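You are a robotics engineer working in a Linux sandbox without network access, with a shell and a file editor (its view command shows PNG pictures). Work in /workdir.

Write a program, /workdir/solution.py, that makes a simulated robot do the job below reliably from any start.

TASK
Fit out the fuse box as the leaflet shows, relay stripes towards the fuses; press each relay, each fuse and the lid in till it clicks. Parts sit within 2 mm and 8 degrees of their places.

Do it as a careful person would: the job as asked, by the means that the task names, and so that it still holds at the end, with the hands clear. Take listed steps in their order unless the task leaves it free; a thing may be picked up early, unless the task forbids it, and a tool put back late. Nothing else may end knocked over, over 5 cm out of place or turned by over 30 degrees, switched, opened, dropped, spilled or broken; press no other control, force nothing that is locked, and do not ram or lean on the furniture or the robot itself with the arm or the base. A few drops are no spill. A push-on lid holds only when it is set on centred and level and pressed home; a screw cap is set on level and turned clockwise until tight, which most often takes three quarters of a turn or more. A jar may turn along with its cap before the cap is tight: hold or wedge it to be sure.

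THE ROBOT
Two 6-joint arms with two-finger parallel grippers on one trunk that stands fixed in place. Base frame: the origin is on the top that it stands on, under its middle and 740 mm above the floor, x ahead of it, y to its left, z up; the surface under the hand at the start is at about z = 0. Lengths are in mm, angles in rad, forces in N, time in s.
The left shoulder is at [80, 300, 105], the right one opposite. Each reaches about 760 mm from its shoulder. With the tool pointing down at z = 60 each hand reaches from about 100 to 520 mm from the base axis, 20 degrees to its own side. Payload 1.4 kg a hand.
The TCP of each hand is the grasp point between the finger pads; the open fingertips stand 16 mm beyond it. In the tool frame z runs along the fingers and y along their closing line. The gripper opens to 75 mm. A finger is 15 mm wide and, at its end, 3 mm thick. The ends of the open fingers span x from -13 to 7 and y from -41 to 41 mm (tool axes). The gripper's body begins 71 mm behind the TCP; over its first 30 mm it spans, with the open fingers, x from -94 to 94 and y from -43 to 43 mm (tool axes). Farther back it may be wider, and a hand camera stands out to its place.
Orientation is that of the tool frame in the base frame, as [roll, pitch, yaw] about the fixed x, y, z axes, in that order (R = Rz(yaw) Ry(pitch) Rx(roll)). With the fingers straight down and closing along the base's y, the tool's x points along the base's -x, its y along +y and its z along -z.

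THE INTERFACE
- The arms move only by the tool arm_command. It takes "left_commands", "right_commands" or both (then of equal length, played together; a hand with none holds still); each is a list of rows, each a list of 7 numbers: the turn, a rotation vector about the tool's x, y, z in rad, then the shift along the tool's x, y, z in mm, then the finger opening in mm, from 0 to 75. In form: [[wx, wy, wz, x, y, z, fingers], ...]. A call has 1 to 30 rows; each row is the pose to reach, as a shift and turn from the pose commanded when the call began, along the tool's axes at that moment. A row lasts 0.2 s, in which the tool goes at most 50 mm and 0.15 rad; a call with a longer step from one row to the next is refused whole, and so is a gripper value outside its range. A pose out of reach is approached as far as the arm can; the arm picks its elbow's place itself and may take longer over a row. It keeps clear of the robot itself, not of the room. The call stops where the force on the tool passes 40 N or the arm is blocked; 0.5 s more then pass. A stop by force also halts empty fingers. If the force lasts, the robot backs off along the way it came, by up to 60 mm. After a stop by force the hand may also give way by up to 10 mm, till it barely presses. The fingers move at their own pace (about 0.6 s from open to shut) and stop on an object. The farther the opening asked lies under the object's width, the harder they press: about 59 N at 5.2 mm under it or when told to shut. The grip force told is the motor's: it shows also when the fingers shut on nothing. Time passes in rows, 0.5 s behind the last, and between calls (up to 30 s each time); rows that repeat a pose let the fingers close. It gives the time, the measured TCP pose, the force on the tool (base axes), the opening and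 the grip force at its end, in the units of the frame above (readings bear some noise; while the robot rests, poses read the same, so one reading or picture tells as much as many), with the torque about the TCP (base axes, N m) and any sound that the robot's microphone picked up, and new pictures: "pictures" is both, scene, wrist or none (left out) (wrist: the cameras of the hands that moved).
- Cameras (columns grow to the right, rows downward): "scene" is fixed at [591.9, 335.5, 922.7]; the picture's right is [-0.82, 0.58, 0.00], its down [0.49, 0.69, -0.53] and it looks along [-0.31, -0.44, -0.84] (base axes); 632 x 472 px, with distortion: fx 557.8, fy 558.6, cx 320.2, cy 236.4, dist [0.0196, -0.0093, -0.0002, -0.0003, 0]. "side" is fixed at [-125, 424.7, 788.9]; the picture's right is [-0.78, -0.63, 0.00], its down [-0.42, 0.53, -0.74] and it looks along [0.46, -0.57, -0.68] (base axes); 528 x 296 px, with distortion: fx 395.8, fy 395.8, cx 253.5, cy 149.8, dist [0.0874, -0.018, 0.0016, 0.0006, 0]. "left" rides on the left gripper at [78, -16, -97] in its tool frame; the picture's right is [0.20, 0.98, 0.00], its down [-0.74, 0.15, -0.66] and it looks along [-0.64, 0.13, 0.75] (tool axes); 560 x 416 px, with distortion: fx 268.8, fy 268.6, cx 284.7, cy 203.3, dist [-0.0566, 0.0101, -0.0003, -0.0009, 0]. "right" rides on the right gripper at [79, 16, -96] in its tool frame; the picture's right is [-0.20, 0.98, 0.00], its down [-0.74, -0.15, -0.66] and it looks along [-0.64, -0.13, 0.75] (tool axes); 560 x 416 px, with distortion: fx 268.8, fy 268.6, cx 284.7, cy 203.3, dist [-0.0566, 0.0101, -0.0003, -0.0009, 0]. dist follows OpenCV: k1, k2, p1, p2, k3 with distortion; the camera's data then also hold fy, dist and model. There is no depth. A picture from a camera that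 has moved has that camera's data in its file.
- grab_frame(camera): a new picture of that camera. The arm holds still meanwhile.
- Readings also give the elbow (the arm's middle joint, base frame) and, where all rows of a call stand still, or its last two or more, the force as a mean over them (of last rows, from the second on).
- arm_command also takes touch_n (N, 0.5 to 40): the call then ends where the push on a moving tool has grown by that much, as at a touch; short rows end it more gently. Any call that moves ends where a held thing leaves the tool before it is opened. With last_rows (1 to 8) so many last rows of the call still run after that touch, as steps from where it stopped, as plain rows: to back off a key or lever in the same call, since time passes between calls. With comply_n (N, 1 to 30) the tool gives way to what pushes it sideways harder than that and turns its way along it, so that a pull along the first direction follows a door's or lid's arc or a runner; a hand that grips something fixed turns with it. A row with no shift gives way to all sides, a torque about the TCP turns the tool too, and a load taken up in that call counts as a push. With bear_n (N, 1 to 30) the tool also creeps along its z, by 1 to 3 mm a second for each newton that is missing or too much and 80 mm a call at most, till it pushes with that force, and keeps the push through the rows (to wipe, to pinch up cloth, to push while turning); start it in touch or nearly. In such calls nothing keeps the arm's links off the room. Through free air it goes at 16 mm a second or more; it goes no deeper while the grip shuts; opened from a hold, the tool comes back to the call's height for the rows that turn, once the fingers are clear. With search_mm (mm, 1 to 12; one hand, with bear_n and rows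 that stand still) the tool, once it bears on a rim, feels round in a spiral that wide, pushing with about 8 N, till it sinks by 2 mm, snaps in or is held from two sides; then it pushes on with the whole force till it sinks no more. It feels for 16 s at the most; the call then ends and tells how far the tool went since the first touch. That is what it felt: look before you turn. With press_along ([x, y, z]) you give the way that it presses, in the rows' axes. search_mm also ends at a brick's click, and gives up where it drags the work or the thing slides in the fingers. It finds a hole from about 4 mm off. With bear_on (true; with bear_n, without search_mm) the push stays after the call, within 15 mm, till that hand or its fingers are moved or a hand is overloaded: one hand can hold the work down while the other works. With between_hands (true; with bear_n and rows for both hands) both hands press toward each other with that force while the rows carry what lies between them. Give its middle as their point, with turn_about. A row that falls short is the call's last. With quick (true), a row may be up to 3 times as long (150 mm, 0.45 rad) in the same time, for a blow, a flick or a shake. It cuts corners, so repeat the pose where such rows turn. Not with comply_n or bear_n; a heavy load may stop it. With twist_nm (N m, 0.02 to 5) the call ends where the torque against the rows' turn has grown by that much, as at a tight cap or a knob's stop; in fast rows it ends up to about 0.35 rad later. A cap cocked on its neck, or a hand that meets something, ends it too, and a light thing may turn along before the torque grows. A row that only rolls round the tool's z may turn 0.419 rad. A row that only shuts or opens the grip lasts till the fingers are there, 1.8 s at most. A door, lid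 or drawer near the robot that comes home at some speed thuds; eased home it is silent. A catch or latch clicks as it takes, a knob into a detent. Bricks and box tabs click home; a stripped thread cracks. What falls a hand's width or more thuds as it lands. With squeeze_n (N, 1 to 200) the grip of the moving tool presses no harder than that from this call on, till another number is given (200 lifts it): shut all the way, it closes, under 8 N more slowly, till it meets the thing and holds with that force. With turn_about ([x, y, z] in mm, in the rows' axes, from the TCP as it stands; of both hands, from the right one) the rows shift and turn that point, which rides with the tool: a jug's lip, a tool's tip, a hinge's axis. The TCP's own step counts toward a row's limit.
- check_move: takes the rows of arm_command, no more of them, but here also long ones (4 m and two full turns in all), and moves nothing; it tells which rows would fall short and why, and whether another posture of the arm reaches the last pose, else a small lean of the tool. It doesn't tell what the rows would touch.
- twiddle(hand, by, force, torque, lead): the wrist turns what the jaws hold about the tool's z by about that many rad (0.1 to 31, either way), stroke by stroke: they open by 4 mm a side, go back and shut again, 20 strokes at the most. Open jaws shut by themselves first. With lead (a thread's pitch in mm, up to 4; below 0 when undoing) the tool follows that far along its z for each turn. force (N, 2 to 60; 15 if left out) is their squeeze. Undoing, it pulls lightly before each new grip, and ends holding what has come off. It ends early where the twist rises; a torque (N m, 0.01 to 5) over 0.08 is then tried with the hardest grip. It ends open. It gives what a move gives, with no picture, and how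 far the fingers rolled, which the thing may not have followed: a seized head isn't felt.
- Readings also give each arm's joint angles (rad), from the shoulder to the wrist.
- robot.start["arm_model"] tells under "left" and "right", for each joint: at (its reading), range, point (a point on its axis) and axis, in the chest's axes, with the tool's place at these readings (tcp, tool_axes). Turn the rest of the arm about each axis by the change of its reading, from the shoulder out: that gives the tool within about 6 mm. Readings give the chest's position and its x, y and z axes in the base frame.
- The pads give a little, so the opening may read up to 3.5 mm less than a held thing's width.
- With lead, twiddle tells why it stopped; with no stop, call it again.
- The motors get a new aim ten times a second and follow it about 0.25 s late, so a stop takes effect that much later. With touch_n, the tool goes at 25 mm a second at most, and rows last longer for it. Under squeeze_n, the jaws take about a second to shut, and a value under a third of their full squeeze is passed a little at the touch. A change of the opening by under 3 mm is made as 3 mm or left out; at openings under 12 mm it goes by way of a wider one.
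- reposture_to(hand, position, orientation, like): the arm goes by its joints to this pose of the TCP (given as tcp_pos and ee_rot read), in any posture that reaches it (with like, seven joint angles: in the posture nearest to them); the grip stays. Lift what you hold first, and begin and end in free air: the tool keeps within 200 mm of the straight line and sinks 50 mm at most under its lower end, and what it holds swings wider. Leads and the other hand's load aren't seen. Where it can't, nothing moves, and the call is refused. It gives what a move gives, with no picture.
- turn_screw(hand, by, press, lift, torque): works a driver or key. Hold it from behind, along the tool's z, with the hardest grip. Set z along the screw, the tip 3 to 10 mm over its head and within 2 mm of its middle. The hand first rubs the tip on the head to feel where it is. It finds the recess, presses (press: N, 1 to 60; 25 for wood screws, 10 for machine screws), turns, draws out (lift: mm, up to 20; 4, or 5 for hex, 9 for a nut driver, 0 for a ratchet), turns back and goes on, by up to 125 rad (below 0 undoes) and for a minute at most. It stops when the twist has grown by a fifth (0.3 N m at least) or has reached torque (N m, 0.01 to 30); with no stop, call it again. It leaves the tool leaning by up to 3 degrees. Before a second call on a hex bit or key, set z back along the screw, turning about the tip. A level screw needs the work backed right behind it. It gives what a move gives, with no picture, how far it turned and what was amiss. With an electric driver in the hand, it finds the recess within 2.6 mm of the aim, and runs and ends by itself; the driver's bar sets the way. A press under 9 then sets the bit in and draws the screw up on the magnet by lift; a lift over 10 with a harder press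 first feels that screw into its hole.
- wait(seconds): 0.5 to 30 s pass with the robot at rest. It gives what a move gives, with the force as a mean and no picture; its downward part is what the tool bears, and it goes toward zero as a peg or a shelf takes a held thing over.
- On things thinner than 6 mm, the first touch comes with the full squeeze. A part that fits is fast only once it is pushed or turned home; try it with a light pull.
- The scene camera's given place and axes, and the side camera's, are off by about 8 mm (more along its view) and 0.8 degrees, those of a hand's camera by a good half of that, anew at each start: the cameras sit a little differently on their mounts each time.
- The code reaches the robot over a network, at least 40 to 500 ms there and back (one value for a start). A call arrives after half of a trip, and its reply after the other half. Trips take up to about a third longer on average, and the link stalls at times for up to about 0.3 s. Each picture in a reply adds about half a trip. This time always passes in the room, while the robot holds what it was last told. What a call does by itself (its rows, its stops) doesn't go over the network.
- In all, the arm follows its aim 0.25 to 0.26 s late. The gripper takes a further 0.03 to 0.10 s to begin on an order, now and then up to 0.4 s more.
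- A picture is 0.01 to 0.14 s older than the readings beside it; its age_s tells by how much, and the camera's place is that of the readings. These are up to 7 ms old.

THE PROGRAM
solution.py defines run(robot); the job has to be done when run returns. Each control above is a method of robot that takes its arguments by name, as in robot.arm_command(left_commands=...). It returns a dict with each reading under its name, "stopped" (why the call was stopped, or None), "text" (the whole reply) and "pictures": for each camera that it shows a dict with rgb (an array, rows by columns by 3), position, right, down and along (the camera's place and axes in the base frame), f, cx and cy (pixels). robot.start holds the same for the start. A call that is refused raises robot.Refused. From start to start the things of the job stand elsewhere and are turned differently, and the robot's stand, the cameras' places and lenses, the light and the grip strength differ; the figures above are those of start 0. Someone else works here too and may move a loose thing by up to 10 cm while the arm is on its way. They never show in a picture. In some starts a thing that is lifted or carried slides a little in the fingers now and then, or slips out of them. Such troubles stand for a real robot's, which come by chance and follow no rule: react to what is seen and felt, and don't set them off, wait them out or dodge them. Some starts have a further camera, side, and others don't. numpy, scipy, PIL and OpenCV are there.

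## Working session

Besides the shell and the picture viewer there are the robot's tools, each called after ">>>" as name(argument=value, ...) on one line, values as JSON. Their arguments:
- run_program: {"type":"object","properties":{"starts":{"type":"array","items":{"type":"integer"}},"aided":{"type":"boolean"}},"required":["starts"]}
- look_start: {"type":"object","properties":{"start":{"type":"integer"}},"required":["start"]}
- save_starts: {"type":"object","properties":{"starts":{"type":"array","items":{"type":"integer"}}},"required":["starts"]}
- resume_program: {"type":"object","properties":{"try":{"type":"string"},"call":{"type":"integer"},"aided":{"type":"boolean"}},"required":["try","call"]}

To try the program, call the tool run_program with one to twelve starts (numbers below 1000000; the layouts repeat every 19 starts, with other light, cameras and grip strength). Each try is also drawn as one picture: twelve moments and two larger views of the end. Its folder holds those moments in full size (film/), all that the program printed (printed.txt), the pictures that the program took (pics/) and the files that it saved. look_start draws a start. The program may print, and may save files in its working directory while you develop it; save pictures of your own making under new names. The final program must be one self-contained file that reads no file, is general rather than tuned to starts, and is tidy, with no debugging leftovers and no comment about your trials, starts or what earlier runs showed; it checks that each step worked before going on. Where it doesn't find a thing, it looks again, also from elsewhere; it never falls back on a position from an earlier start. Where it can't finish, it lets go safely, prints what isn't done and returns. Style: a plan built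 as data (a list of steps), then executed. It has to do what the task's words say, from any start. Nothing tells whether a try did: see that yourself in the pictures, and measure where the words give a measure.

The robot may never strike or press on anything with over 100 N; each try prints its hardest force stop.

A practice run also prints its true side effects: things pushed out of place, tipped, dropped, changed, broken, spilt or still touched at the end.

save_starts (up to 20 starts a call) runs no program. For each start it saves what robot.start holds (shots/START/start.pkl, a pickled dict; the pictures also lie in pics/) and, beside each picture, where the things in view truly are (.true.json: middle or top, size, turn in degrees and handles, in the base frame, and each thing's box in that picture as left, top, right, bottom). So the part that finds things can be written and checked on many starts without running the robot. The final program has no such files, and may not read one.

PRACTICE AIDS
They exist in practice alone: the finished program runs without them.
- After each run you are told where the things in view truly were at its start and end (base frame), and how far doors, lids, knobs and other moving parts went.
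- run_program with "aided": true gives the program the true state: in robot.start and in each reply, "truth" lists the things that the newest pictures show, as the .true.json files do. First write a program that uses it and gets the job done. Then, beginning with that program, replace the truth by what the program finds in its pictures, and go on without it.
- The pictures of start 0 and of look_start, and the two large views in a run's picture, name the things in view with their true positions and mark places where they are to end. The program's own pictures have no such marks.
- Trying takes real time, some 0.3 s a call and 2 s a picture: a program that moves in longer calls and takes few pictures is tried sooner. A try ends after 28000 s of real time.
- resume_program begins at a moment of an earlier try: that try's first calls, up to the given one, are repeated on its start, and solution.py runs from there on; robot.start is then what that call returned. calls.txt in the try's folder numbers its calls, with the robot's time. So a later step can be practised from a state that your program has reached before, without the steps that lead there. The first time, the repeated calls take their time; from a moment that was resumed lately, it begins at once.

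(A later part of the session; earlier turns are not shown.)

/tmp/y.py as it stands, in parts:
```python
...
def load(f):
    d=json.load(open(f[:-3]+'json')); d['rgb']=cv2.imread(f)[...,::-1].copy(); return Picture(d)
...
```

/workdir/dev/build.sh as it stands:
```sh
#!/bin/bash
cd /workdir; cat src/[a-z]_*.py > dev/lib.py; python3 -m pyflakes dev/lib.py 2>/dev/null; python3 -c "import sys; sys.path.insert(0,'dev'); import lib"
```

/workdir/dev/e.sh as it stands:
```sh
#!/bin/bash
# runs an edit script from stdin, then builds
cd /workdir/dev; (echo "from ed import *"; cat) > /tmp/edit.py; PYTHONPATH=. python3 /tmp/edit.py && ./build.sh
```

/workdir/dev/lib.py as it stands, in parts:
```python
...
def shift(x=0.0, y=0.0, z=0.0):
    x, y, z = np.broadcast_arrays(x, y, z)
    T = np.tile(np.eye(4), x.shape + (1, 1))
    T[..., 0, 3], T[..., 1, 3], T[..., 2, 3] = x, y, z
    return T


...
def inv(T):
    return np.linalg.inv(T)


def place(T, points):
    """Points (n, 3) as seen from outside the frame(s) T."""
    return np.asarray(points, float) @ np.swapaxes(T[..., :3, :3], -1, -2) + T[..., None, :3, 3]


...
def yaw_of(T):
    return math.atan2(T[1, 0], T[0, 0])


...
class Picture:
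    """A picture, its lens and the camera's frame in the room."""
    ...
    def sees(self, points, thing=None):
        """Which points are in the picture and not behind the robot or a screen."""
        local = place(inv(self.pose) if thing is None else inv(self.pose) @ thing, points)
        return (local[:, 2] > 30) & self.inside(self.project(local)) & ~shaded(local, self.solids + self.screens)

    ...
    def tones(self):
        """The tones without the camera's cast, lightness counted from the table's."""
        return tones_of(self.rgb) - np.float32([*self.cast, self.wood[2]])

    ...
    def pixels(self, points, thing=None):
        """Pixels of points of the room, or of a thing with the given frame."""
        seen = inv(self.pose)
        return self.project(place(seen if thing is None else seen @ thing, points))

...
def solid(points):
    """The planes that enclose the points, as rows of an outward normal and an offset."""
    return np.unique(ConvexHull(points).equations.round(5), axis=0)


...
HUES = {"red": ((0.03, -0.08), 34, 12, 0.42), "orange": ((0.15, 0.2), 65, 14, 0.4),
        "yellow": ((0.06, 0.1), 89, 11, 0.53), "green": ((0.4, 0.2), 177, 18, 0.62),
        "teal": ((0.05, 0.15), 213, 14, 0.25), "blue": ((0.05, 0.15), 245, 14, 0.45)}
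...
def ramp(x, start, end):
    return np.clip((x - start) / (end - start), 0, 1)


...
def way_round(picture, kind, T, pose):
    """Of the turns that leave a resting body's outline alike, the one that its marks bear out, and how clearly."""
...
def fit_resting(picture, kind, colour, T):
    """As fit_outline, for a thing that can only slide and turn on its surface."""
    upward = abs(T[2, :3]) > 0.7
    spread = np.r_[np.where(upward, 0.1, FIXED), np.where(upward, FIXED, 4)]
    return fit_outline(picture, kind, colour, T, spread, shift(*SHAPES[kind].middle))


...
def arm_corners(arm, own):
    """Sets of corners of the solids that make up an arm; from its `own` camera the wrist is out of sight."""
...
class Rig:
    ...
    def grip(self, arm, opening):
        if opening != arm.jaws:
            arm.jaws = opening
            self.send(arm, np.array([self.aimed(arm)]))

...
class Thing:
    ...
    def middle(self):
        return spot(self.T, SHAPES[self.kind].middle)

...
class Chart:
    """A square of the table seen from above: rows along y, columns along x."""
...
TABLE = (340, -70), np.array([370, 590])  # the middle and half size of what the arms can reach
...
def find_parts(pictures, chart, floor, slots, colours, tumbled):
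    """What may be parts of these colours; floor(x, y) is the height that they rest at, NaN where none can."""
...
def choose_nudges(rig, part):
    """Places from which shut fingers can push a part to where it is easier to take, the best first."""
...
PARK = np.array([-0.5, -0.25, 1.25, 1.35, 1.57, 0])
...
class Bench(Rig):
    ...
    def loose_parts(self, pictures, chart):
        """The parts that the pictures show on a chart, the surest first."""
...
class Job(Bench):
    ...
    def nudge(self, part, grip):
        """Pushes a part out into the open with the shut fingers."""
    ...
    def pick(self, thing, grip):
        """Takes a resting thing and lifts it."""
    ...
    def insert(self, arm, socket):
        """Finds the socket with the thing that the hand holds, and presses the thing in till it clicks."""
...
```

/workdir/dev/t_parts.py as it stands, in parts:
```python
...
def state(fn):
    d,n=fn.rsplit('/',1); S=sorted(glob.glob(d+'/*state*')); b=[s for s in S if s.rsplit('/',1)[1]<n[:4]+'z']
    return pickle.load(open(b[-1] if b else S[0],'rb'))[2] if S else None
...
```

View /workdir/v/a.png

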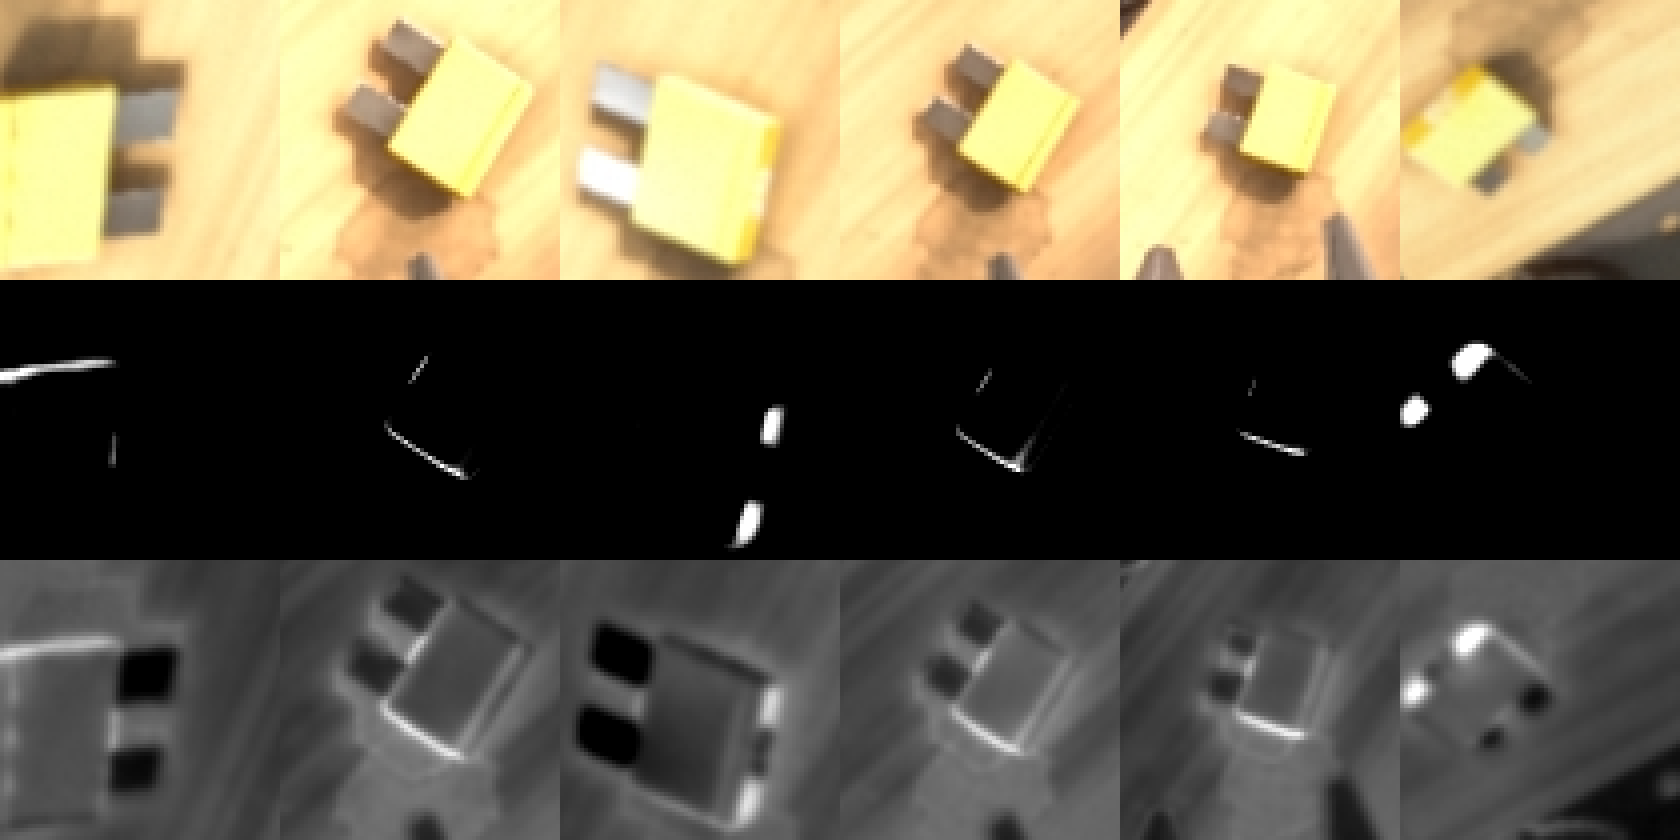

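```bash
cd /workdir; dev/e.sh <<'E'
sub('c_thing','''    tip, hue, width, least = HUES[colour]
    red, warm = np.moveaxis(tones[..., :2] - np.float32(tip), -1, 0)
    off = abs((np.degrees(np.arctan2(warm, red)) - hue + 180) % 360 - 180)
    return ramp(off, 1.3 * width, 0.7 * width) * ramp(np.hypot(red, warm), 0.75 * least, 1.25 * least)
''','''    tip, hue, width, least = HUES[colour]
    red, warm = np.moveaxis(tones[..., :2] - np.float32(tip), -1, 0)
    off = abs((np.degrees(np.arctan2(warm, red)) - hue + 180) % 360 - 180)
    hued = ramp(off, 1.3 * width, 0.7 * width) * ramp(np.hypot(red, warm), 0.75 * least, 1.25 * least)
    return np.maximum(hued, lemon(tones)) if colour == "yellow" else hued
''')
sub('c_thing','''def likeness(tones, colour):''','''def lemon(tones):
    """How much tones look like yellow in a glare: red and green at their limit, and less blue than wood has."""
    red, warm, light = np.moveaxis(tones, -1, 0)
    return ramp(light, 0.15, 0.3) * ramp(red, 0.03, -0.01) * ramp(warm - red / 2, 0.34, 0.42)


def likeness(tones, colour):''')
E
cat > /tmp/y2.py <<'E'
import sys,pickle,glob,json; sys.path.insert(0,'/workdir/dev')
from lib import *
import lib,t_parts
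np.set_printoptions(precision=2,suppress=True,linewidth=200)
fn='/workdir/runs/043_start146/d/0089_loose.pkl'
pics,corner,found,holder,box,truth=pickle.load(open(fn,'rb'))
C=np.array([146,286,6.])
around = C + np.array([[0, 0, 0], [16, 0, 0], [-16, 0, 0], [0, 16, 0], [0, -16, 0]])
ims=[]
for p in pics:
    if p.sees(C[None])[0]:
        print(p.pose[:3,3],p.sees(around),len(p.solids),len(p.screens))
        im=p.rgb.copy(); im[p.free==0]//=2
        for c in p.pixels(around): cv2.circle(im,tuple(map(int,c)),2,(255,0,255),-1)
        ims.append(im)
ims+=[0*ims[0]]*(6-len(ims))
cv2.imwrite('/workdir/v/a.png',np.vstack([np.hstack(ims[:3]),np.hstack(ims[3:6])])[...,::-1])
E
python3 /tmp/y2.py; sed -n 165,200p src/f_rig.py; grep -n "ROBOT" src/*.py | head
```

```text
[ 256.64 -102.22  291.61] [ True  True False  True  True] 18 0
[ 387.55 -148.43  231.01] [ True  True False  True  True] 18 0
[ 321.33 -281.81  208.63] [ True  True False  True  True] 18 0
[425.47 258.35 325.16] [ True  True False False  True] 18 0
[363.04 384.69 299.13] [ True  True False False  True] 18 0
            goal = shift(z=steps[0]) @ start if steps else arm.over(start, lack + 3)
            if lack < 6 or arm.slack(goal) < 0:
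                break
            if self.line(arm, goal, 14) and arm.load is not None and arm.tool[2, 3] < bottom + 20:
                raise Trouble(f"the {arm.load} can't be lifted")
        if arm.aim is None:
            self.anchor(arm)

    def picture(self, arm):
        picture = Picture(self.robot.grab_frame(camera=arm.name)["pictures"][arm.name], arm.tool @ arm.mount)
        corners = arm_corners(arm, True) + arm_corners(self.other(arm), False)
        solids = [solid(place(inv(picture.pose), points)) for points in corners]
        picture.solids = [planes for planes in solids if planes[:, 3].max() > 20]  # nearer ones are too coarse
        picture.arm, picture.q = arm, arm.q
        if all(each.load is None for each in self.arms):  # else it shows little of the table
            arm.casts.append(picture.wood[:2] - WOOD)
        picture.cast = np.median(arm.casts, 0)
        return picture

    def viewpoints(self, arm, target, distances, margin=25):
        """Free tool frames from which the camera has the target in clear view, and how steeply each looks."""
        yaw, tilt, roll, far = grid(rad(np.arange(0, 360, 15)), rad(np.arange(-45, 46, 15)),
                                    rad(np.arange(-30, 31, 15)), distances)
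        frames = turn(2, yaw) @ turn(0, roll) @ DOWN @ turn(1, tilt)
        sights = frames[:, :3, :3] @ arm.mount[:3, :3] @ [0, -0.26, 0.966]
        eyes = target - sights * far[:, None]
        frames[:, :3, 3] = eyes - frames[:, :3, :3] @ arm.mount[:3, 3]
        good = (sights[:, 2] < -0.55) & (arm.slack(frames) > 0.1)
        frames, sights, eyes = frames[good], sights[good], eyes[good]
        q = arm.joints(frames)
        good = self.room_at(arm)(q) > margin
        others = arm_balls(self.other(arm), self.other(arm).q)
        middles, radii = arm_balls(arm, q)
        for k in np.flatnonzero(good):
            good[k] = not (hidden(eyes[k], target[None], middles[k, :16], radii[:16] + 25)[0]
                           or hidden(eyes[k], target[None], others[0], others[1] + 25)[0])
src/e_room.py:93:ROBOT = [block(ROOM, [-250, -25, 0], [25, 25, 900]), block(ROOM, [-48, -48, 0], [48, 48, 70]),  # the mast
src/e_room.py:103:    return np.min([distance(hand, radii, ROBOT), apart(hand, radii, PEDESTALS, 52), upper.min(-1)], 0)
src/h_plan.py:47:    return [(T, half) for T, half in rig.blocks((part,)) + ROBOT if T[2, 3] + abs(T[2, :3]) @ half > part.level + 1]
src/h_plan.py:118:    free = np.minimum(np.minimum(distance(points, 0, blocks), distance(points, 55, ROBOT)), 75)
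src/i_bench.py:36:        blocks = [ROBOT[0], BLIND_SPOT, block(ROOM, [-200, self.edge, 0], [900, 1200, 160]),
```

View /workdir/v/a.png

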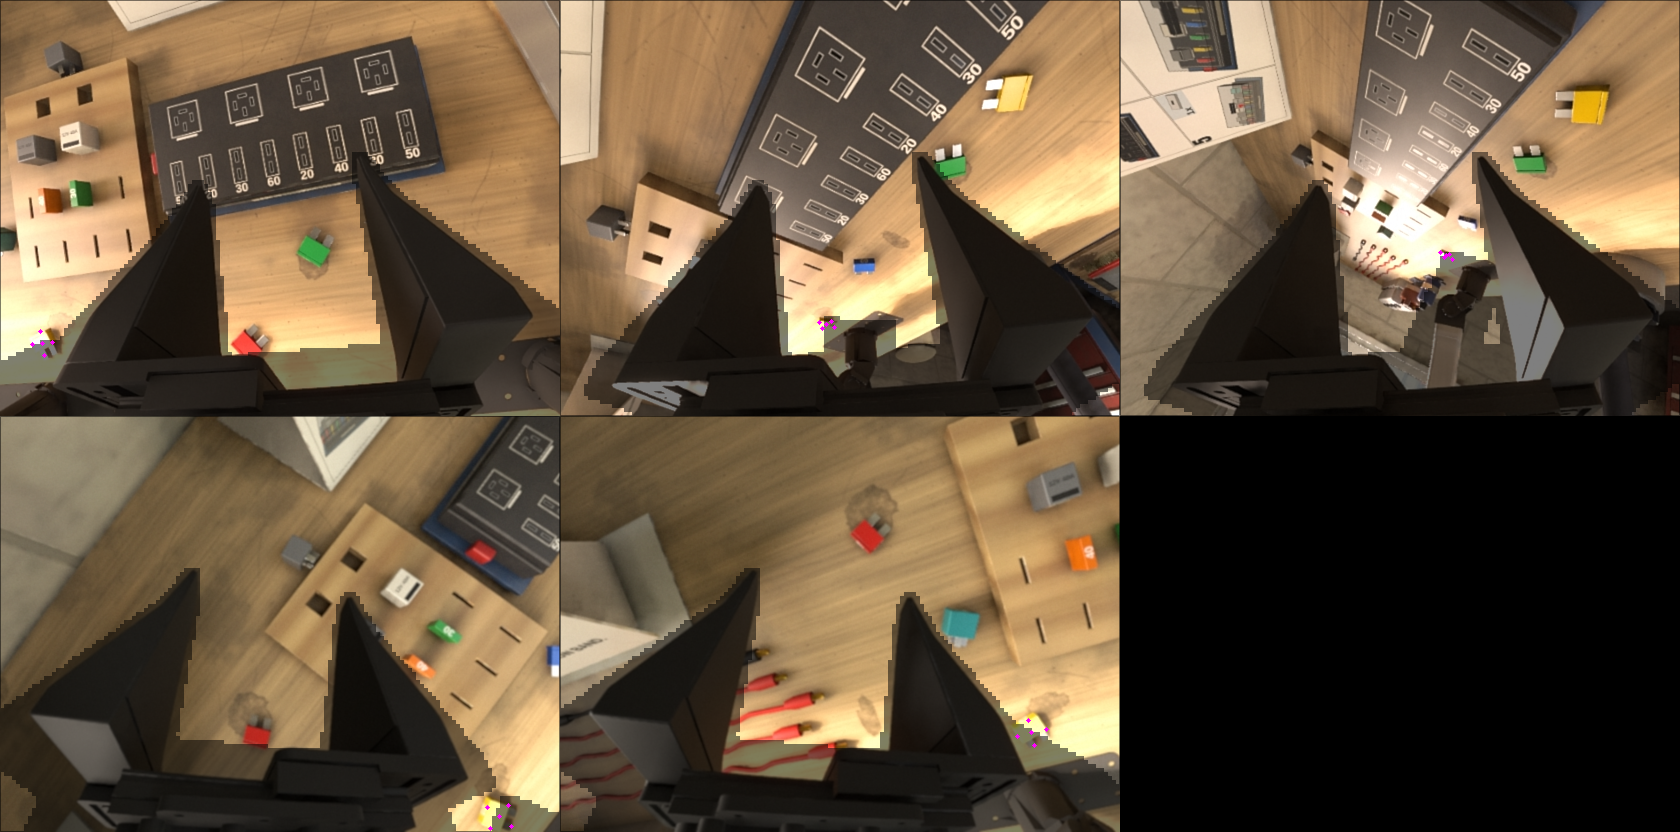

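```bash
cd /workdir; sed -n 1,135p src/e_room.py; sed -n 200,250p src/f_rig.py
```

```text
# ------------------------------------------------------------ keeping clear

def finger_balls():
    """One finger as balls (x, y, z, radius), y counted from its pad."""
    balls = []
    for z in (14.6, 12, 9, 6, 2, -2, -7, -12, -18, -25, -33, -42, -52):
        radius = np.interp(-z, [-16, 10.8, 32, 52], [1.4, 3.8, 8.3, 12])
        back = np.interp(-z, [-16, 0, 18, 52], [-6, -20.2, -37, -92])
        xs = np.linspace(back + radius, 5 - radius, 2 + int((5 - back) / (1.3 * radius + 2.5)))
        balls += [(x, radius, z, radius) for x in xs]
    return np.array(balls)


FINGER_BALLS = finger_balls()
HAND_BALLS = np.array(
    [(x, y, -80, 19) for x in (-88, -64, -38, -12) for y in (-32, -11, 11, 32)]
    + [(-44, 0, z, 34) for z in (-115, -140, -165)]
    + [(x, 0, z, 24) for x, z in ((0, -125), (25, -135), (52, -135))]
    + [(84, y, z, 24) for y in (-12, 12) for z in (-106, -126)], float)
LINK_BALLS = [np.array(balls, float) for balls in (
    [(0, 0, z, 48) for z in (-60, -10)] + [(0, 0, z, 42) for z in np.linspace(40, UPPER, 6)],
    [(-x, 0, z, 40) for x, z in zip((35, 45, 35, 25, 10), np.linspace(45, FORE - 10, 5))],
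    [(0, 0, -z, 38) for z in (0, 37, WRIST)])]


def finger_pair(opening):
    finger = FINGER_BALLS + [0, opening / 2, 0, 0]
    return np.vstack([finger, finger * [1, -1, 1, 1]])


def block(T, low, high):
    """A cuboid between two corners, given in the frame T, as its middle's frame and its half sizes."""
    low, high = np.array(low, float), np.array(high, float)
    return T @ shift(*(low + high) / 2), (high - low) / 2


def block_balls(blocks, radius):
    """Balls that fill the given blocks."""
    balls = []
    for T, half in blocks:
        r = min(radius, half.min())
        axes = (np.linspace(r - h, h - r, 1 + math.ceil((h - r) / max(r, 2))) for h in half)
        points = place(T, np.stack(grid(*axes), -1))
        balls.append(np.c_[points, np.full(len(points), r)])
    return np.vstack(balls)


def distance(points, radii, blocks):
    """For each set of balls (..., n, 3), the least distance to any block."""
    least = np.full(points.shape[:-2], 999.0)
    points = points.astype(np.float32)
    for T, half in blocks:
        out = abs((points - T[:3, 3].astype(np.float32)) @ T[:3, :3].astype(np.float32)) - half.astype(np.float32)
        x, y, z = np.moveaxis(out, -1, 0)
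        inner = np.minimum(np.maximum(np.maximum(x, y), z), 0)
        outer = np.sqrt(np.maximum(x, 0) ** 2 + np.maximum(y, 0) ** 2 + np.maximum(z, 0) ** 2)
        least = np.minimum(least, (inner + outer - radii).min(-1))
    return least


def apart(points, radii, others, other_radii):
    """For each set of balls (..., n, 3), the least distance to the other balls (m, 3)."""
    squares = (points ** 2).sum(-1)[..., None] - 2 * points @ others.T + (others ** 2).sum(-1)
    return ((np.sqrt(np.maximum(squares, 0)) - other_radii).min(-1) - radii).min(-1)


def hidden(eye, points, middles, radii):
    """Which points the balls hide from the eye."""
    ways = points - eye
    lengths = np.linalg.norm(ways, axis=-1, keepdims=True)
    along = (ways / lengths) @ (middles - eye).T
    aside = ((middles - eye) ** 2).sum(-1) - along ** 2
    return ((aside < radii ** 2) & (along > 30) & (along < lengths)).any(-1)


def arm_balls(arm, q, fingers=True):
    """Middles and radii of the balls of an arm and its load at the joint angles q; the first two are its base."""
    shoulder, elbow, pitch, _, tool = arm.links(np.asarray(q))
    hand = np.vstack([finger_pair(max(arm.jaws, arm.opening)), HAND_BALLS])
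    if not fingers:
        hand = hand[hand[:, 2] < -30]
    elif arm.load is not None:
        hand = np.vstack([hand, arm.load.balls()])
    sets = list(zip((shoulder, elbow, pitch, tool), LINK_BALLS + [hand]))
    points = np.concatenate([place(T, balls[:, :3]) for T, balls in sets], -2)
    points[..., :2, :] = [(60, -300 * arm.side, 30), (60, -300 * arm.side, 85)]
    return points, np.concatenate([balls[:, 3] for _, balls in sets])


ROOM = np.eye(4)
ROBOT = [block(ROOM, [-250, -25, 0], [25, 25, 900]), block(ROOM, [-48, -48, 0], [48, 48, 70]),  # the mast
         block(ROOM, [24, -401, 0], [96, -199, 15]), block(ROOM, [24, 199, 0], [96, 401, 15])]  # the arms' plates
PEDESTALS = np.array([(60, y, z) for y in (-300, 300) for z in (30, 90)], float)
JOINT_WEIGHTS = np.array([1, 1, 1, 0.6, 0.5, 0.3])  # how much each joint moves the hand


def body_room(points, radii):
    """How far the hand, among an arm's balls, stays from the robot's fixed parts and from its upper arm."""
    hand, radii = points[..., 16:, :], radii[16:]
    upper = np.linalg.norm(hand[..., None, :] - points[..., None, 3:7, :], axis=-1).min(-1) - 38 - radii
    return np.min([distance(hand, radii, ROBOT), apart(hand, radii, PEDESTALS, 52), upper.min(-1)], 0)


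def barred_room(arm, q):
    """Roughly how many mm joint angles stay from those that the robot won't take."""
    ways = (np.asarray(q)[..., None, :] - np.reshape(arm.barred, (-1, 6))) * JOINT_WEIGHTS
    return 150 * np.linalg.norm(ways, axis=-1).min(-1, initial=9) - 15


def arm_corners(arm, own):
    """Sets of corners of the solids that make up an arm; from its `own` camera the wrist is out of sight."""
    shoulder, elbow, pitch, _, tool = arm.links(arm.q)
    ribs = [np.stack(grid([back, 5], [0, thick], [z]), -1)
            for back, thick, z in ((-6, 2.8, TIP), (-30.5, 7.7, -10.8), (-75, 31, -62), (-75, 31, -70))]
    sets = [(tool, (np.vstack(piece) + [0, arm.opening / 2, 0]) * [1, side, 1])
            for piece in (ribs[:2], ribs[1:]) for side in (-1, 1)]
    boxes = [(tool, [-100, 5], [-48, 48], [-100, -64]), (shoulder, [-75, 40], [-55, 55], [-105, 50]),
             (shoulder, [-45, 45], [-50, 50], [0, UPPER + 45]), (elbow, [-90, 40], [-45, 45], [0, FORE - 40])]
    if not own:
        boxes += [(pitch, [-45, 45], [-45, 45], [-WRIST - 45, 45]), (tool, [-85, 112], [-40, 40], [-190, -80])]
    return [place(T, points) for T, points in sets + [(T, np.stack(grid(*spans), -1)) for T, *spans in boxes]]


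def route(start, goal, room_at, margin, seed):
    """Joint angles from start to goal between which the straight ways keep `margin` mm clear."""
    random = np.random.default_rng(seed)
    weights, ends = JOINT_WEIGHTS, np.array([start, goal])
    tight = room_at(ends) - 2

    def clear(a, b):
        way = np.linspace(a, b, 3 + int(abs((b - a) * weights).max() / 0.035))
        near = np.linalg.norm((way[:, None] - ends) * weights, axis=-1)
        return (room_at(way) >= np.minimum(margin, (tight + 60 * near).min(1))).all()
                           or hidden(eyes[k], target[None], others[0], others[1] + 25)[0])
        ways = target + (eyes[:, None] - target) * np.linspace(0.25, 0.9, 8)[:, None]
        good &= distance(ways, 0, self.blocks(("unknown",))) > 12
        return frames[good], -sights[good, 2]

    def face(self, arm, target, distances, margin=25, unlike=()):
        """Takes the camera to a steep view of the target that isn't far to go, nor like the given postures."""
        frames, steep = self.viewpoints(arm, np.array(target, float), distances, margin)
        if not len(frames):
            raise Trouble("no place to look from")
        q = arm.joints(frames)
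        scores = 3 * steep - 0.3 * np.linalg.norm((q - arm.q) * [1, 1, 1, 0.6, 0.6, 0.3], axis=1)
        scores += np.random.default_rng(self.routes).normal(0, 0.08, len(scores))
        if len(unlike):
            scores += 3 * np.linalg.norm((q[:, None] - unlike) * [1.5, 1.5, 1.5, 1, 1.3, 0.5], axis=-1).min(1)
        self.travel(arm, frames[scores.argmax()], margin - 5)
```

```bash
cd /workdir; dev/e.sh <<'E'
sub('e_room','''    boxes = [(tool, [-100, 5], [-48, 48], [-100, -64]), (shoulder, [-75, 40], [-55, 55], [-105, 50]),
''','''    boxes = [(tool, [-100, 5], [-48, 48], [-100, -64]), (shoulder, [-75, 40], [-55, 55], [-45, 50]),
             (shift(60, -300 * arm.side), [-42, 42], [-45, 45], [0, 100]),
''')
sub('h_plan','''def choose_grips(rig, part, arms):''','''def setbacks(rig, frames):
    """For each tool frame, how often the fingers have failed there: closing alike, and more so if leaning alike."""
    failed = np.reshape(rig.failed, (-1, 4, 4))
    near = np.linalg.norm(frames[:, None, :3, 3] - failed[:, :3, 3], axis=-1) < 20
    closing, leaning = (abs(frames[:, :3, axis] @ failed[:, :3, axis].T) for axis in (1, 2))
    return (near * (closing > 0.8) * (1 + 0.4 * (leaning > 0.97))).sum(1)


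def choose_grips(rig, part, arms):''')
sub('h_plan','''            for play in (7, 4.5, 2.5):''','''            ease -= 3 * setbacks(rig, frames[own])
            for play in (7, 4.5, 2.5):''')
sub('h_plan','''0.7 * gain - np.hypot(tilt, roll)[own]''','''0.7 * gain - np.hypot(tilt, roll)[own] - 3 * setbacks(rig, starts[own])''')
sub('i_bench','''        self.surveyed = False
        self.upset''','''        self.failed = []  # the tool frames at which the fingers didn't get hold of a part
        self.surveyed = False
        self.upset''')
sub('j_job','''            if grip.way is not None:
                self.nudge(part, grip)
                continue
            self.pick(part, grip)
            if grip.ready''','''            goal = part.T @ grip.frame
            try:
                (self.pick if grip.way is None else self.nudge)(part, grip)
            except Trouble:
                self.failed.append(goal)
                raise
            if grip.way is not None:
                continue
            if grip.ready''')
E
awk 'length>120' dev/lib.py
cat > /tmp/g.py <<'E'
import sys,pickle,glob,json,time; sys.path.insert(0,'/workdir/dev')
from lib import *
import lib,t_parts
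np.set_printoptions(precision=1,suppress=True,linewidth=200)
S=sorted(glob.glob('/workdir/runs/043_start144/d/*state*')); print(S)
job=pickle.load(open(S[-1],'rb'))[2]; job.failed=[]
for s in S:
    job=pickle.load(open(s,'rb'))[2]; job.failed=[]
    if any(p.colour=='grey' and p.middle[0]>480 for p in job.parts): break
print(job.holder[:3,3],np.degrees(yaw_of(job.holder)),[(str(p),p.middle,round(p.fit,2)) for p in job.parts if p.kind=='relay'])
part=[p for p in job.parts if p.colour=='grey' and p.middle[0]>480][0]
for k in range(4):
    grips=choose_grips(job,part,job.arms)
    least = min(2, grips[0].score - 2) if grips else 0
    g=([grip for grip in grips if grip.ready and grip.score > least] + grips)[0]
    T=part.T@g.frame
    print(k,g.arm.name,'score %.1f'%g.score,g.ready,g.width,g.opening,T[:3,3],T[:3,1],T[:3,2],[ (str(p),round(max([x.score+3*x.ready for x in choose_grips(job,p,job.arms)],default=-9),1)) for p in job.parts if p.colour=='grey'])
    if g.score<1.5:
        n=choose_nudges(job,part); print('  nudges',len(n),n and (n[0].way,n[0].score))
    job.failed.append(T)
E
cat > /tmp/y3.py <<'E'
import sys,pickle,glob,json; sys.path.insert(0,'/workdir/dev')
from lib import *
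import lib,t_parts
np.set_printoptions(precision=2,suppress=True,linewidth=200)
fn='/workdir/runs/043_start146/d/0089_loose.pkl'
pics,corner,found,holder,box,truth=pickle.load(open(fn,'rb'))
job=t_parts.state(fn); job.holder=holder; job.upset=False
C=np.array([146,286,6.])
def load(f):
    d=json.load(open(f[:-3]+'json')); d['rgb']=cv2.imread(f)[...,::-1].copy(); return Picture(d)
for n in '644_left 1635_right 1202_right 072_left 878_right 688_right 1006_right 1387_right 1269_right 774_left'.split():
    p=load('/workdir/runs/042_start146/pics/%s.png'%n); p.cast=pics[-1 if 'left' in n else 0].cast
    F=list(find_parts([p],Chart(C,50,2),job.floor,job.slots,['yellow'],False))
    print(n,[(f.middle,f.T[:2,2],round(f.fit,2)) for f in F])
print([(str(p),p.middle,round(p.fit,2)) for p in job.loose_parts(pics,Chart(*TABLE,2)) if p.colour=='yellow'])
E
python3 /tmp/g.py & python3 /tmp/y3.py; wait
```

```text
['/workdir/runs/043_start144/d/0102_state1.pkl', '/workdir/runs/043_start144/d/0160_state2.pkl']
[354.5 140.5   0. ] 0.0 [('white relay', array([387.1, 108. ,  33. ]), np.float64(0.87)), ('teal relay', array([526.5, 107.7,  14. ]), np.float64(0.69)), ('grey relay', array([389. , 172.4,  33. ]), np.float64(0.59)), ('grey relay', array([496. , 162.7,  14. ]), np.float64(0.59))]
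0 left score 4.7 False 37.0 51.0 [491.1 156.6  28.2] [-0.1  1.  -0. ] [ 0.4  0.  -0.9] [('grey relay', np.float64(6.9)), ('grey relay', np.float64(4.7))]
1 left score 0.5 False 37.0 51.0 [491.1 156.6  28.2] [-0.1  1.  -0. ] [ 0.4  0.  -0.9] [('grey relay', np.float64(6.9)), ('grey relay', np.float64(0.5))]
  nudges 0 []
2 left score -3.7 False 37.0 51.0 [491.1 156.6  28.2] [-0.1  1.  -0. ] [ 0.4  0.  -0.9] [('grey relay', np.float64(6.9)), ('grey relay', np.float64(-3.7))]
  nudges 0 []
3 left score -7.9 False 37.0 51.0 [491.1 156.6  28.2] [-0.1  1.  -0. ] [ 0.4  0.  -0.9] [('grey relay', np.float64(6.9)), ('grey relay', np.float64(-7.9))]
  nudges 0 []
644_left [(array([160.54, 296.68,   4.3 ]), array([0.96, 0.29]), np.float64(0.45))]
1635_right [(array([147.82, 297.07,   4.3 ]), array([0.95, 0.3 ]), np.float64(0.41))]
1202_right [(array([147.41, 297.61,   4.3 ]), array([0.95, 0.31]), np.float64(0.41))]
072_left [(array([147.73, 281.69,   4.3 ]), array([0.96, 0.29]), np.float64(0.25))]
878_right [(array([148.59, 297.51,   4.3 ]), array([0.95, 0.3 ]), np.float64(0.89)), (array([146.46, 292.92,   4.3 ]), array([ 0.31, -0.95]), np.float64(0.0))]
688_right [(array([146.7 , 296.22,   4.3 ]), array([0.95, 0.31]), np.float64(0.2)), (array([146.67, 296.23,   4.3 ]), array([0.95, 0.31]), np.float64(0.14))]
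1006_right [(array([149.12, 297.83,   4.3 ]), array([0.95, 0.3 ]), np.float64(0.85)), (array([149.12, 297.82,   4.3 ]), array([0.95, 0.3 ]), np.float64(0.85))]
1387_right [(array([147.38, 298.65,   4.3 ]), array([0.96, 0.3 ]), np.float64(0.14))]
1269_right [(array([151.34, 299.63,   4.3 ]), array([0.96, 0.29]), np.float64(0.06))]
774_left [(array([162.28, 300.97,   4.3 ]), array([0.96, 0.29]), np.float64(0.65)), (array([163.77, 305.27,   4.3 ]), array([-0.53, -0.85]), np.float64(0.0))]
[('yellow fuse', array([ 229.1 , -164.01,    4.3 ]), np.float64(0.8))]
```

```bash
cd /workdir; cat >> /tmp/y3.py <<'E'
E
cat > /tmp/y4.py <<'E'
import sys,pickle,glob,json; sys.path.insert(0,'/workdir/dev')
from lib import *
import lib,t_parts,wrap
np.set_printoptions(precision=2,suppress=True,linewidth=200)
fn='/workdir/runs/043_start146/d/0089_loose.pkl'
pics,corner,found,holder,box,truth=pickle.load(open(fn,'rb'))
job=t_parts.state(fn); job.holder=holder; job.upset=False
C=np.array([146,286,6.])
def load(f):
    d=json.load(open(f[:-3]+'json')); d['rgb']=cv2.imread(f)[...,::-1].copy(); return Picture(d)
def mk(a,b,c,d):
    def lemon(tones):
        red, warm, light = np.moveaxis(tones, -1, 0)
        return ramp(light, 0.15, 0.3) * ramp(red, a, b) * ramp(warm - red / 2, c, d)
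    return lemon
rows=[]
for prm in ((0.03,-0.01,0.34,0.42),(0.04,0.0,0.31,0.38),(0.02,-0.02,0.28,0.36)):
  lib.lemon=mk(*prm); ims=[]; print(prm)
  for n in '644_left 1635_right 072_left 688_right 1387_right 1269_right 774_left 1337_left'.split():
    try: p=load('/workdir/runs/042_start146/pics/%s.png'%n)
    except: continue
    p.cast=pics[-1 if 'left' in n else 0].cast
    F=sorted(find_parts([p],Chart(C,50,2),job.floor,job.slots,['yellow'],False),key=lambda f:-f.fit)
    if F:
        f=F[0]; print('  ',n,round(f.fit,2),'share %.2f mark %.2f'%(fit_resting(p,'fuse','yellow',f.T)[1],way_round(p,'fuse',f.T,'flat')[1]))
    c=p.pixels([C])[0]
    ims.append(cv2.resize(cv2.getRectSubPix(np.uint8(np.dstack([likeness(p.tones,'yellow')]*3)*255),(100,100),tuple(map(float,c))),(200,200)))
  rows.append(np.hstack(ims))
cv2.imwrite('/workdir/v/a.png',np.vstack(rows))
E
python3 /tmp/y4.py
```

```text
(0.03, -0.01, 0.34, 0.42)
   644_left 0.45 share 0.45 mark 0.98
   1635_right 0.41 share 0.41 mark 0.35
   072_left 0.25 share 0.25 mark 1.00
   688_right 0.2 share 0.47 mark 0.08
   1387_right 0.14 share 0.50 mark 0.06
   1269_right 0.06 share 0.39 mark 0.03
   774_left 0.65 share 0.63 mark 0.60
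(0.04, 0.0, 0.31, 0.38)
   644_left 0.8 share 0.79 mark 0.99
   1635_right 0.65 share 0.65 mark 0.36
   072_left 0.28 share 0.28 mark 1.00
   688_right 0.24 share 0.65 mark 0.07
   1387_right 0.3 share 0.85 mark 0.06
   1269_right 0.08 share 0.58 mark 0.03
   774_left 0.81 share 0.81 mark 0.62
(0.02, -0.02, 0.28, 0.36)
   644_left 0.91 share 0.88 mark 1.00
   1635_right 0.89 share 0.89 mark 0.37
   072_left 0.34 share 0.33 mark 1.00
   688_right 0.38 share 0.95 mark 0.09
   1387_right 0.4 share 0.97 mark 0.08
   1269_right 0.11 share 0.76 mark 0.02
   774_left 0.85 share 0.82 mark 0.62
```

View /workdir/v/a.png

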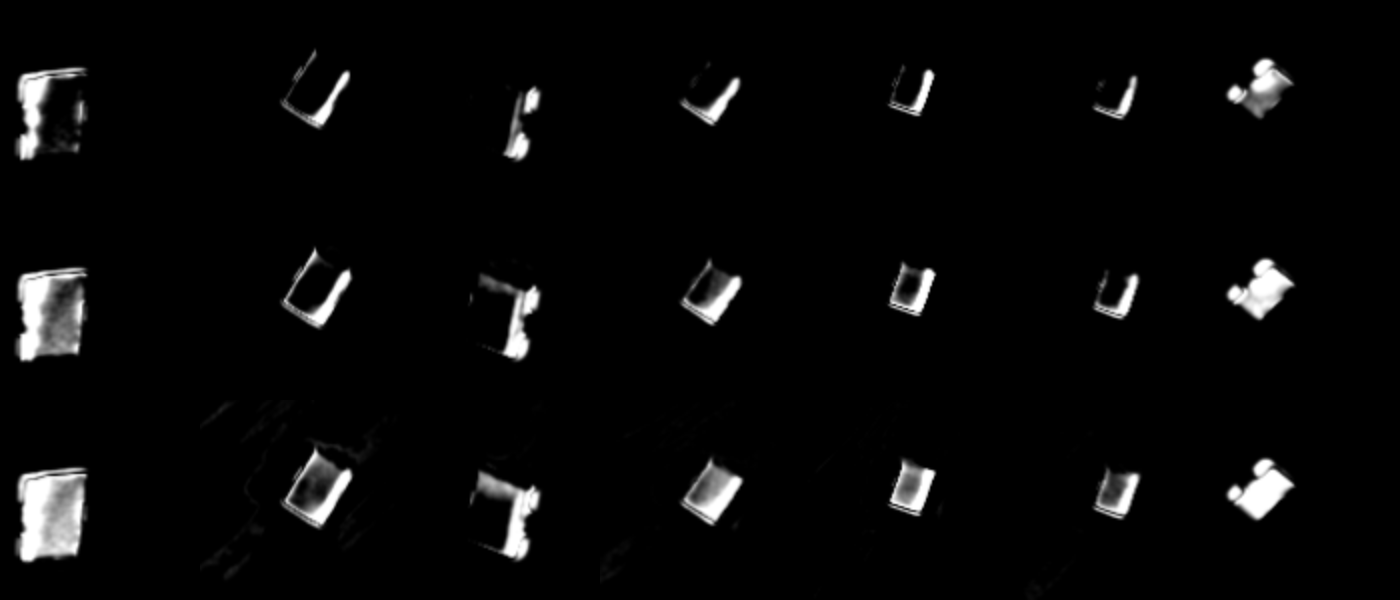

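```bash
cd /workdir; dev/e.sh <<'E'
sub('c_thing','ramp(red, 0.03, -0.01) * ramp(warm - red / 2, 0.34, 0.42)','ramp(red, 0.02, -0.02) * ramp(warm - red / 2, 0.28, 0.36)')
E
cat > /tmp/r.py <<'E'
import sys,pickle,glob,time; sys.path.insert(0,'/workdir/dev')
from lib import *
import lib,t_parts
from multiprocessing import Pool
np.set_printoptions(precision=0,suppress=True,linewidth=200)
new=lib.lemon
def one(fn):
    pics,corner,found,holder,box,truth=pickle.load(open(fn,'rb'))
    job=t_parts.state(fn)
    if job is None: return None
    job.holder=holder; job.upset=False
    if max((new(p.tones)>0.3).sum() for p in pics)<30: return (fn,None)
    chart=Chart(*TABLE,2) if len(pics)>1 else Chart(corner+139,140,2); out=[]
    for f in (lambda t:0*t[...,0], new):
        lib.lemon=f
        F=sorted(find_parts(pics,chart,job.floor,job.slots,['yellow'],False),key=lambda f:-f.fit); K=[]
        for x in F:
            if x.fit>0.3 and not any(map(x.near,K)): K.append(x)
        out.append(sorted((round(x.middle[0]),round(x.middle[1]),round(float(x.fit),2)) for x in K))
    return fn,out
if __name__=='__main__':
    fs=sorted(sum([glob.glob(f'/workdir/runs/{r}*/d/*loose*') for r in ('040','041','043')],[]))
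    print(len(fs)); n=0; t=time.time()
    with Pool(2) as P:
        for r in P.imap_unordered(one,fs):
            n+=1
            if r and r[1] and (len(r[1][0])!=len(r[1][1]) or any(abs(a[2]-b[2])>0.12 or abs(a[0]-b[0])+abs(a[1]-b[1])>2 for a,b in zip(*r[1]))): print(r[0][14:],*r[1],flush=True)
            if time.time()-t>100: break
    print(n,'done')
E
python3 /tmp/r.py
```

```text
542
040_start122/d/0090_loose.pkl [(277, 6, 1.0)] [(180, 249, 0.36), (277, 6, 1.0)]
041_start138/d/0095_loose.pkl [(222, 211, 0.67), (281, 296, 0.95)] [(218, 216, 0.62), (281, 296, 0.97)]
542 done
```

```bash
cd /workdir; cat > /tmp/m.py <<'E'
import sys,pickle,glob; sys.path.insert(0,'/workdir/dev')
from lib import *
import t_parts
for fn in ('040_start122/d/0090','041_start138/d/0095'):
    d=pickle.load(open(f'/workdir/runs/{fn}_loose.pkl','rb'))
    tp=open('/workdir/runs/'+fn.split('/')[0]+'/tape.pkl','rb'); S=set()
    for _ in range(95):
        n,_,_,r=pickle.load(tp)
        for t in r.get('truth') or []:
            if t['name'].startswith('yellow fuse'): S.add(tuple(np.round(t['centre']).astype(int).tolist()))
    print(fn,S)
fn='/workdir/runs/043_start146/d/0089_loose.pkl'
pics=pickle.load(open(fn,'rb'))[0]; job=t_parts.state(fn)
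C=np.array([146,286,6.]); around = C + np.array([[0, 0, 0], [16, 0, 0], [-16, 0, 0], [0, 16, 0], [0, -16, 0]])
job.left.q=PARK; ims=[]
for p in [p for p in pics if p.sees(C[None])[0]][:3]:
    s=[solid(place(inv(p.pose),pts)) for pts in arm_corners(job.left,False)]
    p.solids=[x for x in s if x[:,3].max()>20]; p.__dict__.pop('free',None); print(p.sees(around))
    im=p.rgb.copy(); im[p.free==0]=im[p.free==0]//2+np.uint8([0,0,100]); ims.append(im)
cv2.imwrite('/workdir/v/a.png',np.hstack(ims)[...,::-1])
E
python3 /tmp/m.py; awk 'length>120' dev/lib.py; cp dev/lib.py solution.py; cp dev/lib.py dev/lib_044.py; diff dev/lib_042.py solution.py
```

```text
040_start122/d/0090 {(282, 8, 4), (173, 249, 4)}
041_start138/d/0095 {(287, 294, 4), (219, 204, 4)}
[ True  True  True  True  True]
[ True  True  True  True  True]
[ True  True  True  True  True]
481a482,487
> def lemon(tones):
>     """How much tones look like yellow in a glare: red and green at their limit, and less blue than wood has."""
>     red, warm, light = np.moveaxis(tones, -1, 0)
>     return ramp(light, 0.15, 0.3) * ramp(red, 0.02, -0.02) * ramp(warm - red / 2, 0.28, 0.36)
> 
> 
492c498,499
<     return ramp(off, 1.3 * width, 0.7 * width) * ramp(np.hypot(red, warm), 0.75 * least, 1.25 * least)
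---
>     hued = ramp(off, 1.3 * width, 0.7 * width) * ramp(np.hypot(red, warm), 0.75 * least, 1.25 * least)
>     return np.maximum(hued, lemon(tones)) if colour == "yellow" else hued
999c1006,1007
<     boxes = [(tool, [-100, 5], [-48, 48], [-100, -64]), (shoulder, [-75, 40], [-55, 55], [-105, 50]),
---
>     boxes = [(tool, [-100, 5], [-48, 48], [-100, -64]), (shoulder, [-75, 40], [-55, 55], [-45, 50]),
>              (shift(60, -300 * arm.side), [-42, 42], [-45, 45], [0, 100]),
1548a1557,1564
> def setbacks(rig, frames):
>     """For each tool frame, how often the fingers have failed there: closing alike, and more so if leaning alike."""
>     failed = np.reshape(rig.failed, (-1, 4, 4))
>     near = np.linalg.norm(frames[:, None, :3, 3] - failed[:, :3, 3], axis=-1) < 20
>     closing, leaning = (abs(frames[:, :3, axis] @ failed[:, :3, axis].T) for axis in (1, 2))
>     return (near * (closing > 0.8) * (1 + 0.4 * (leaning > 0.97))).sum(1)
> 
> 
1560a1577
>             ease -= 3 * setbacks(rig, frames[own])
1606c1623
<             scores = np.minimum(clear, 6) + 0.7 * gain - np.hypot(tilt, roll)[own]
---
>             scores = np.minimum(clear, 6) + 0.7 * gain - np.hypot(tilt, roll)[own] - 3 * setbacks(rig, starts[own])
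1724a1742
>         self.failed = []  # the tool frames at which the fingers didn't get hold of a part
2177a2196,2201
>             goal = part.T @ grip.frame
>             try:
>                 (self.pick if grip.way is None else self.nudge)(part, grip)
>             except Trouble:
>                 self.failed.append(goal)
>                 raise
2179d2202
<                 self.nudge(part, grip)
2181d2203
<             self.pick(part, grip)
```

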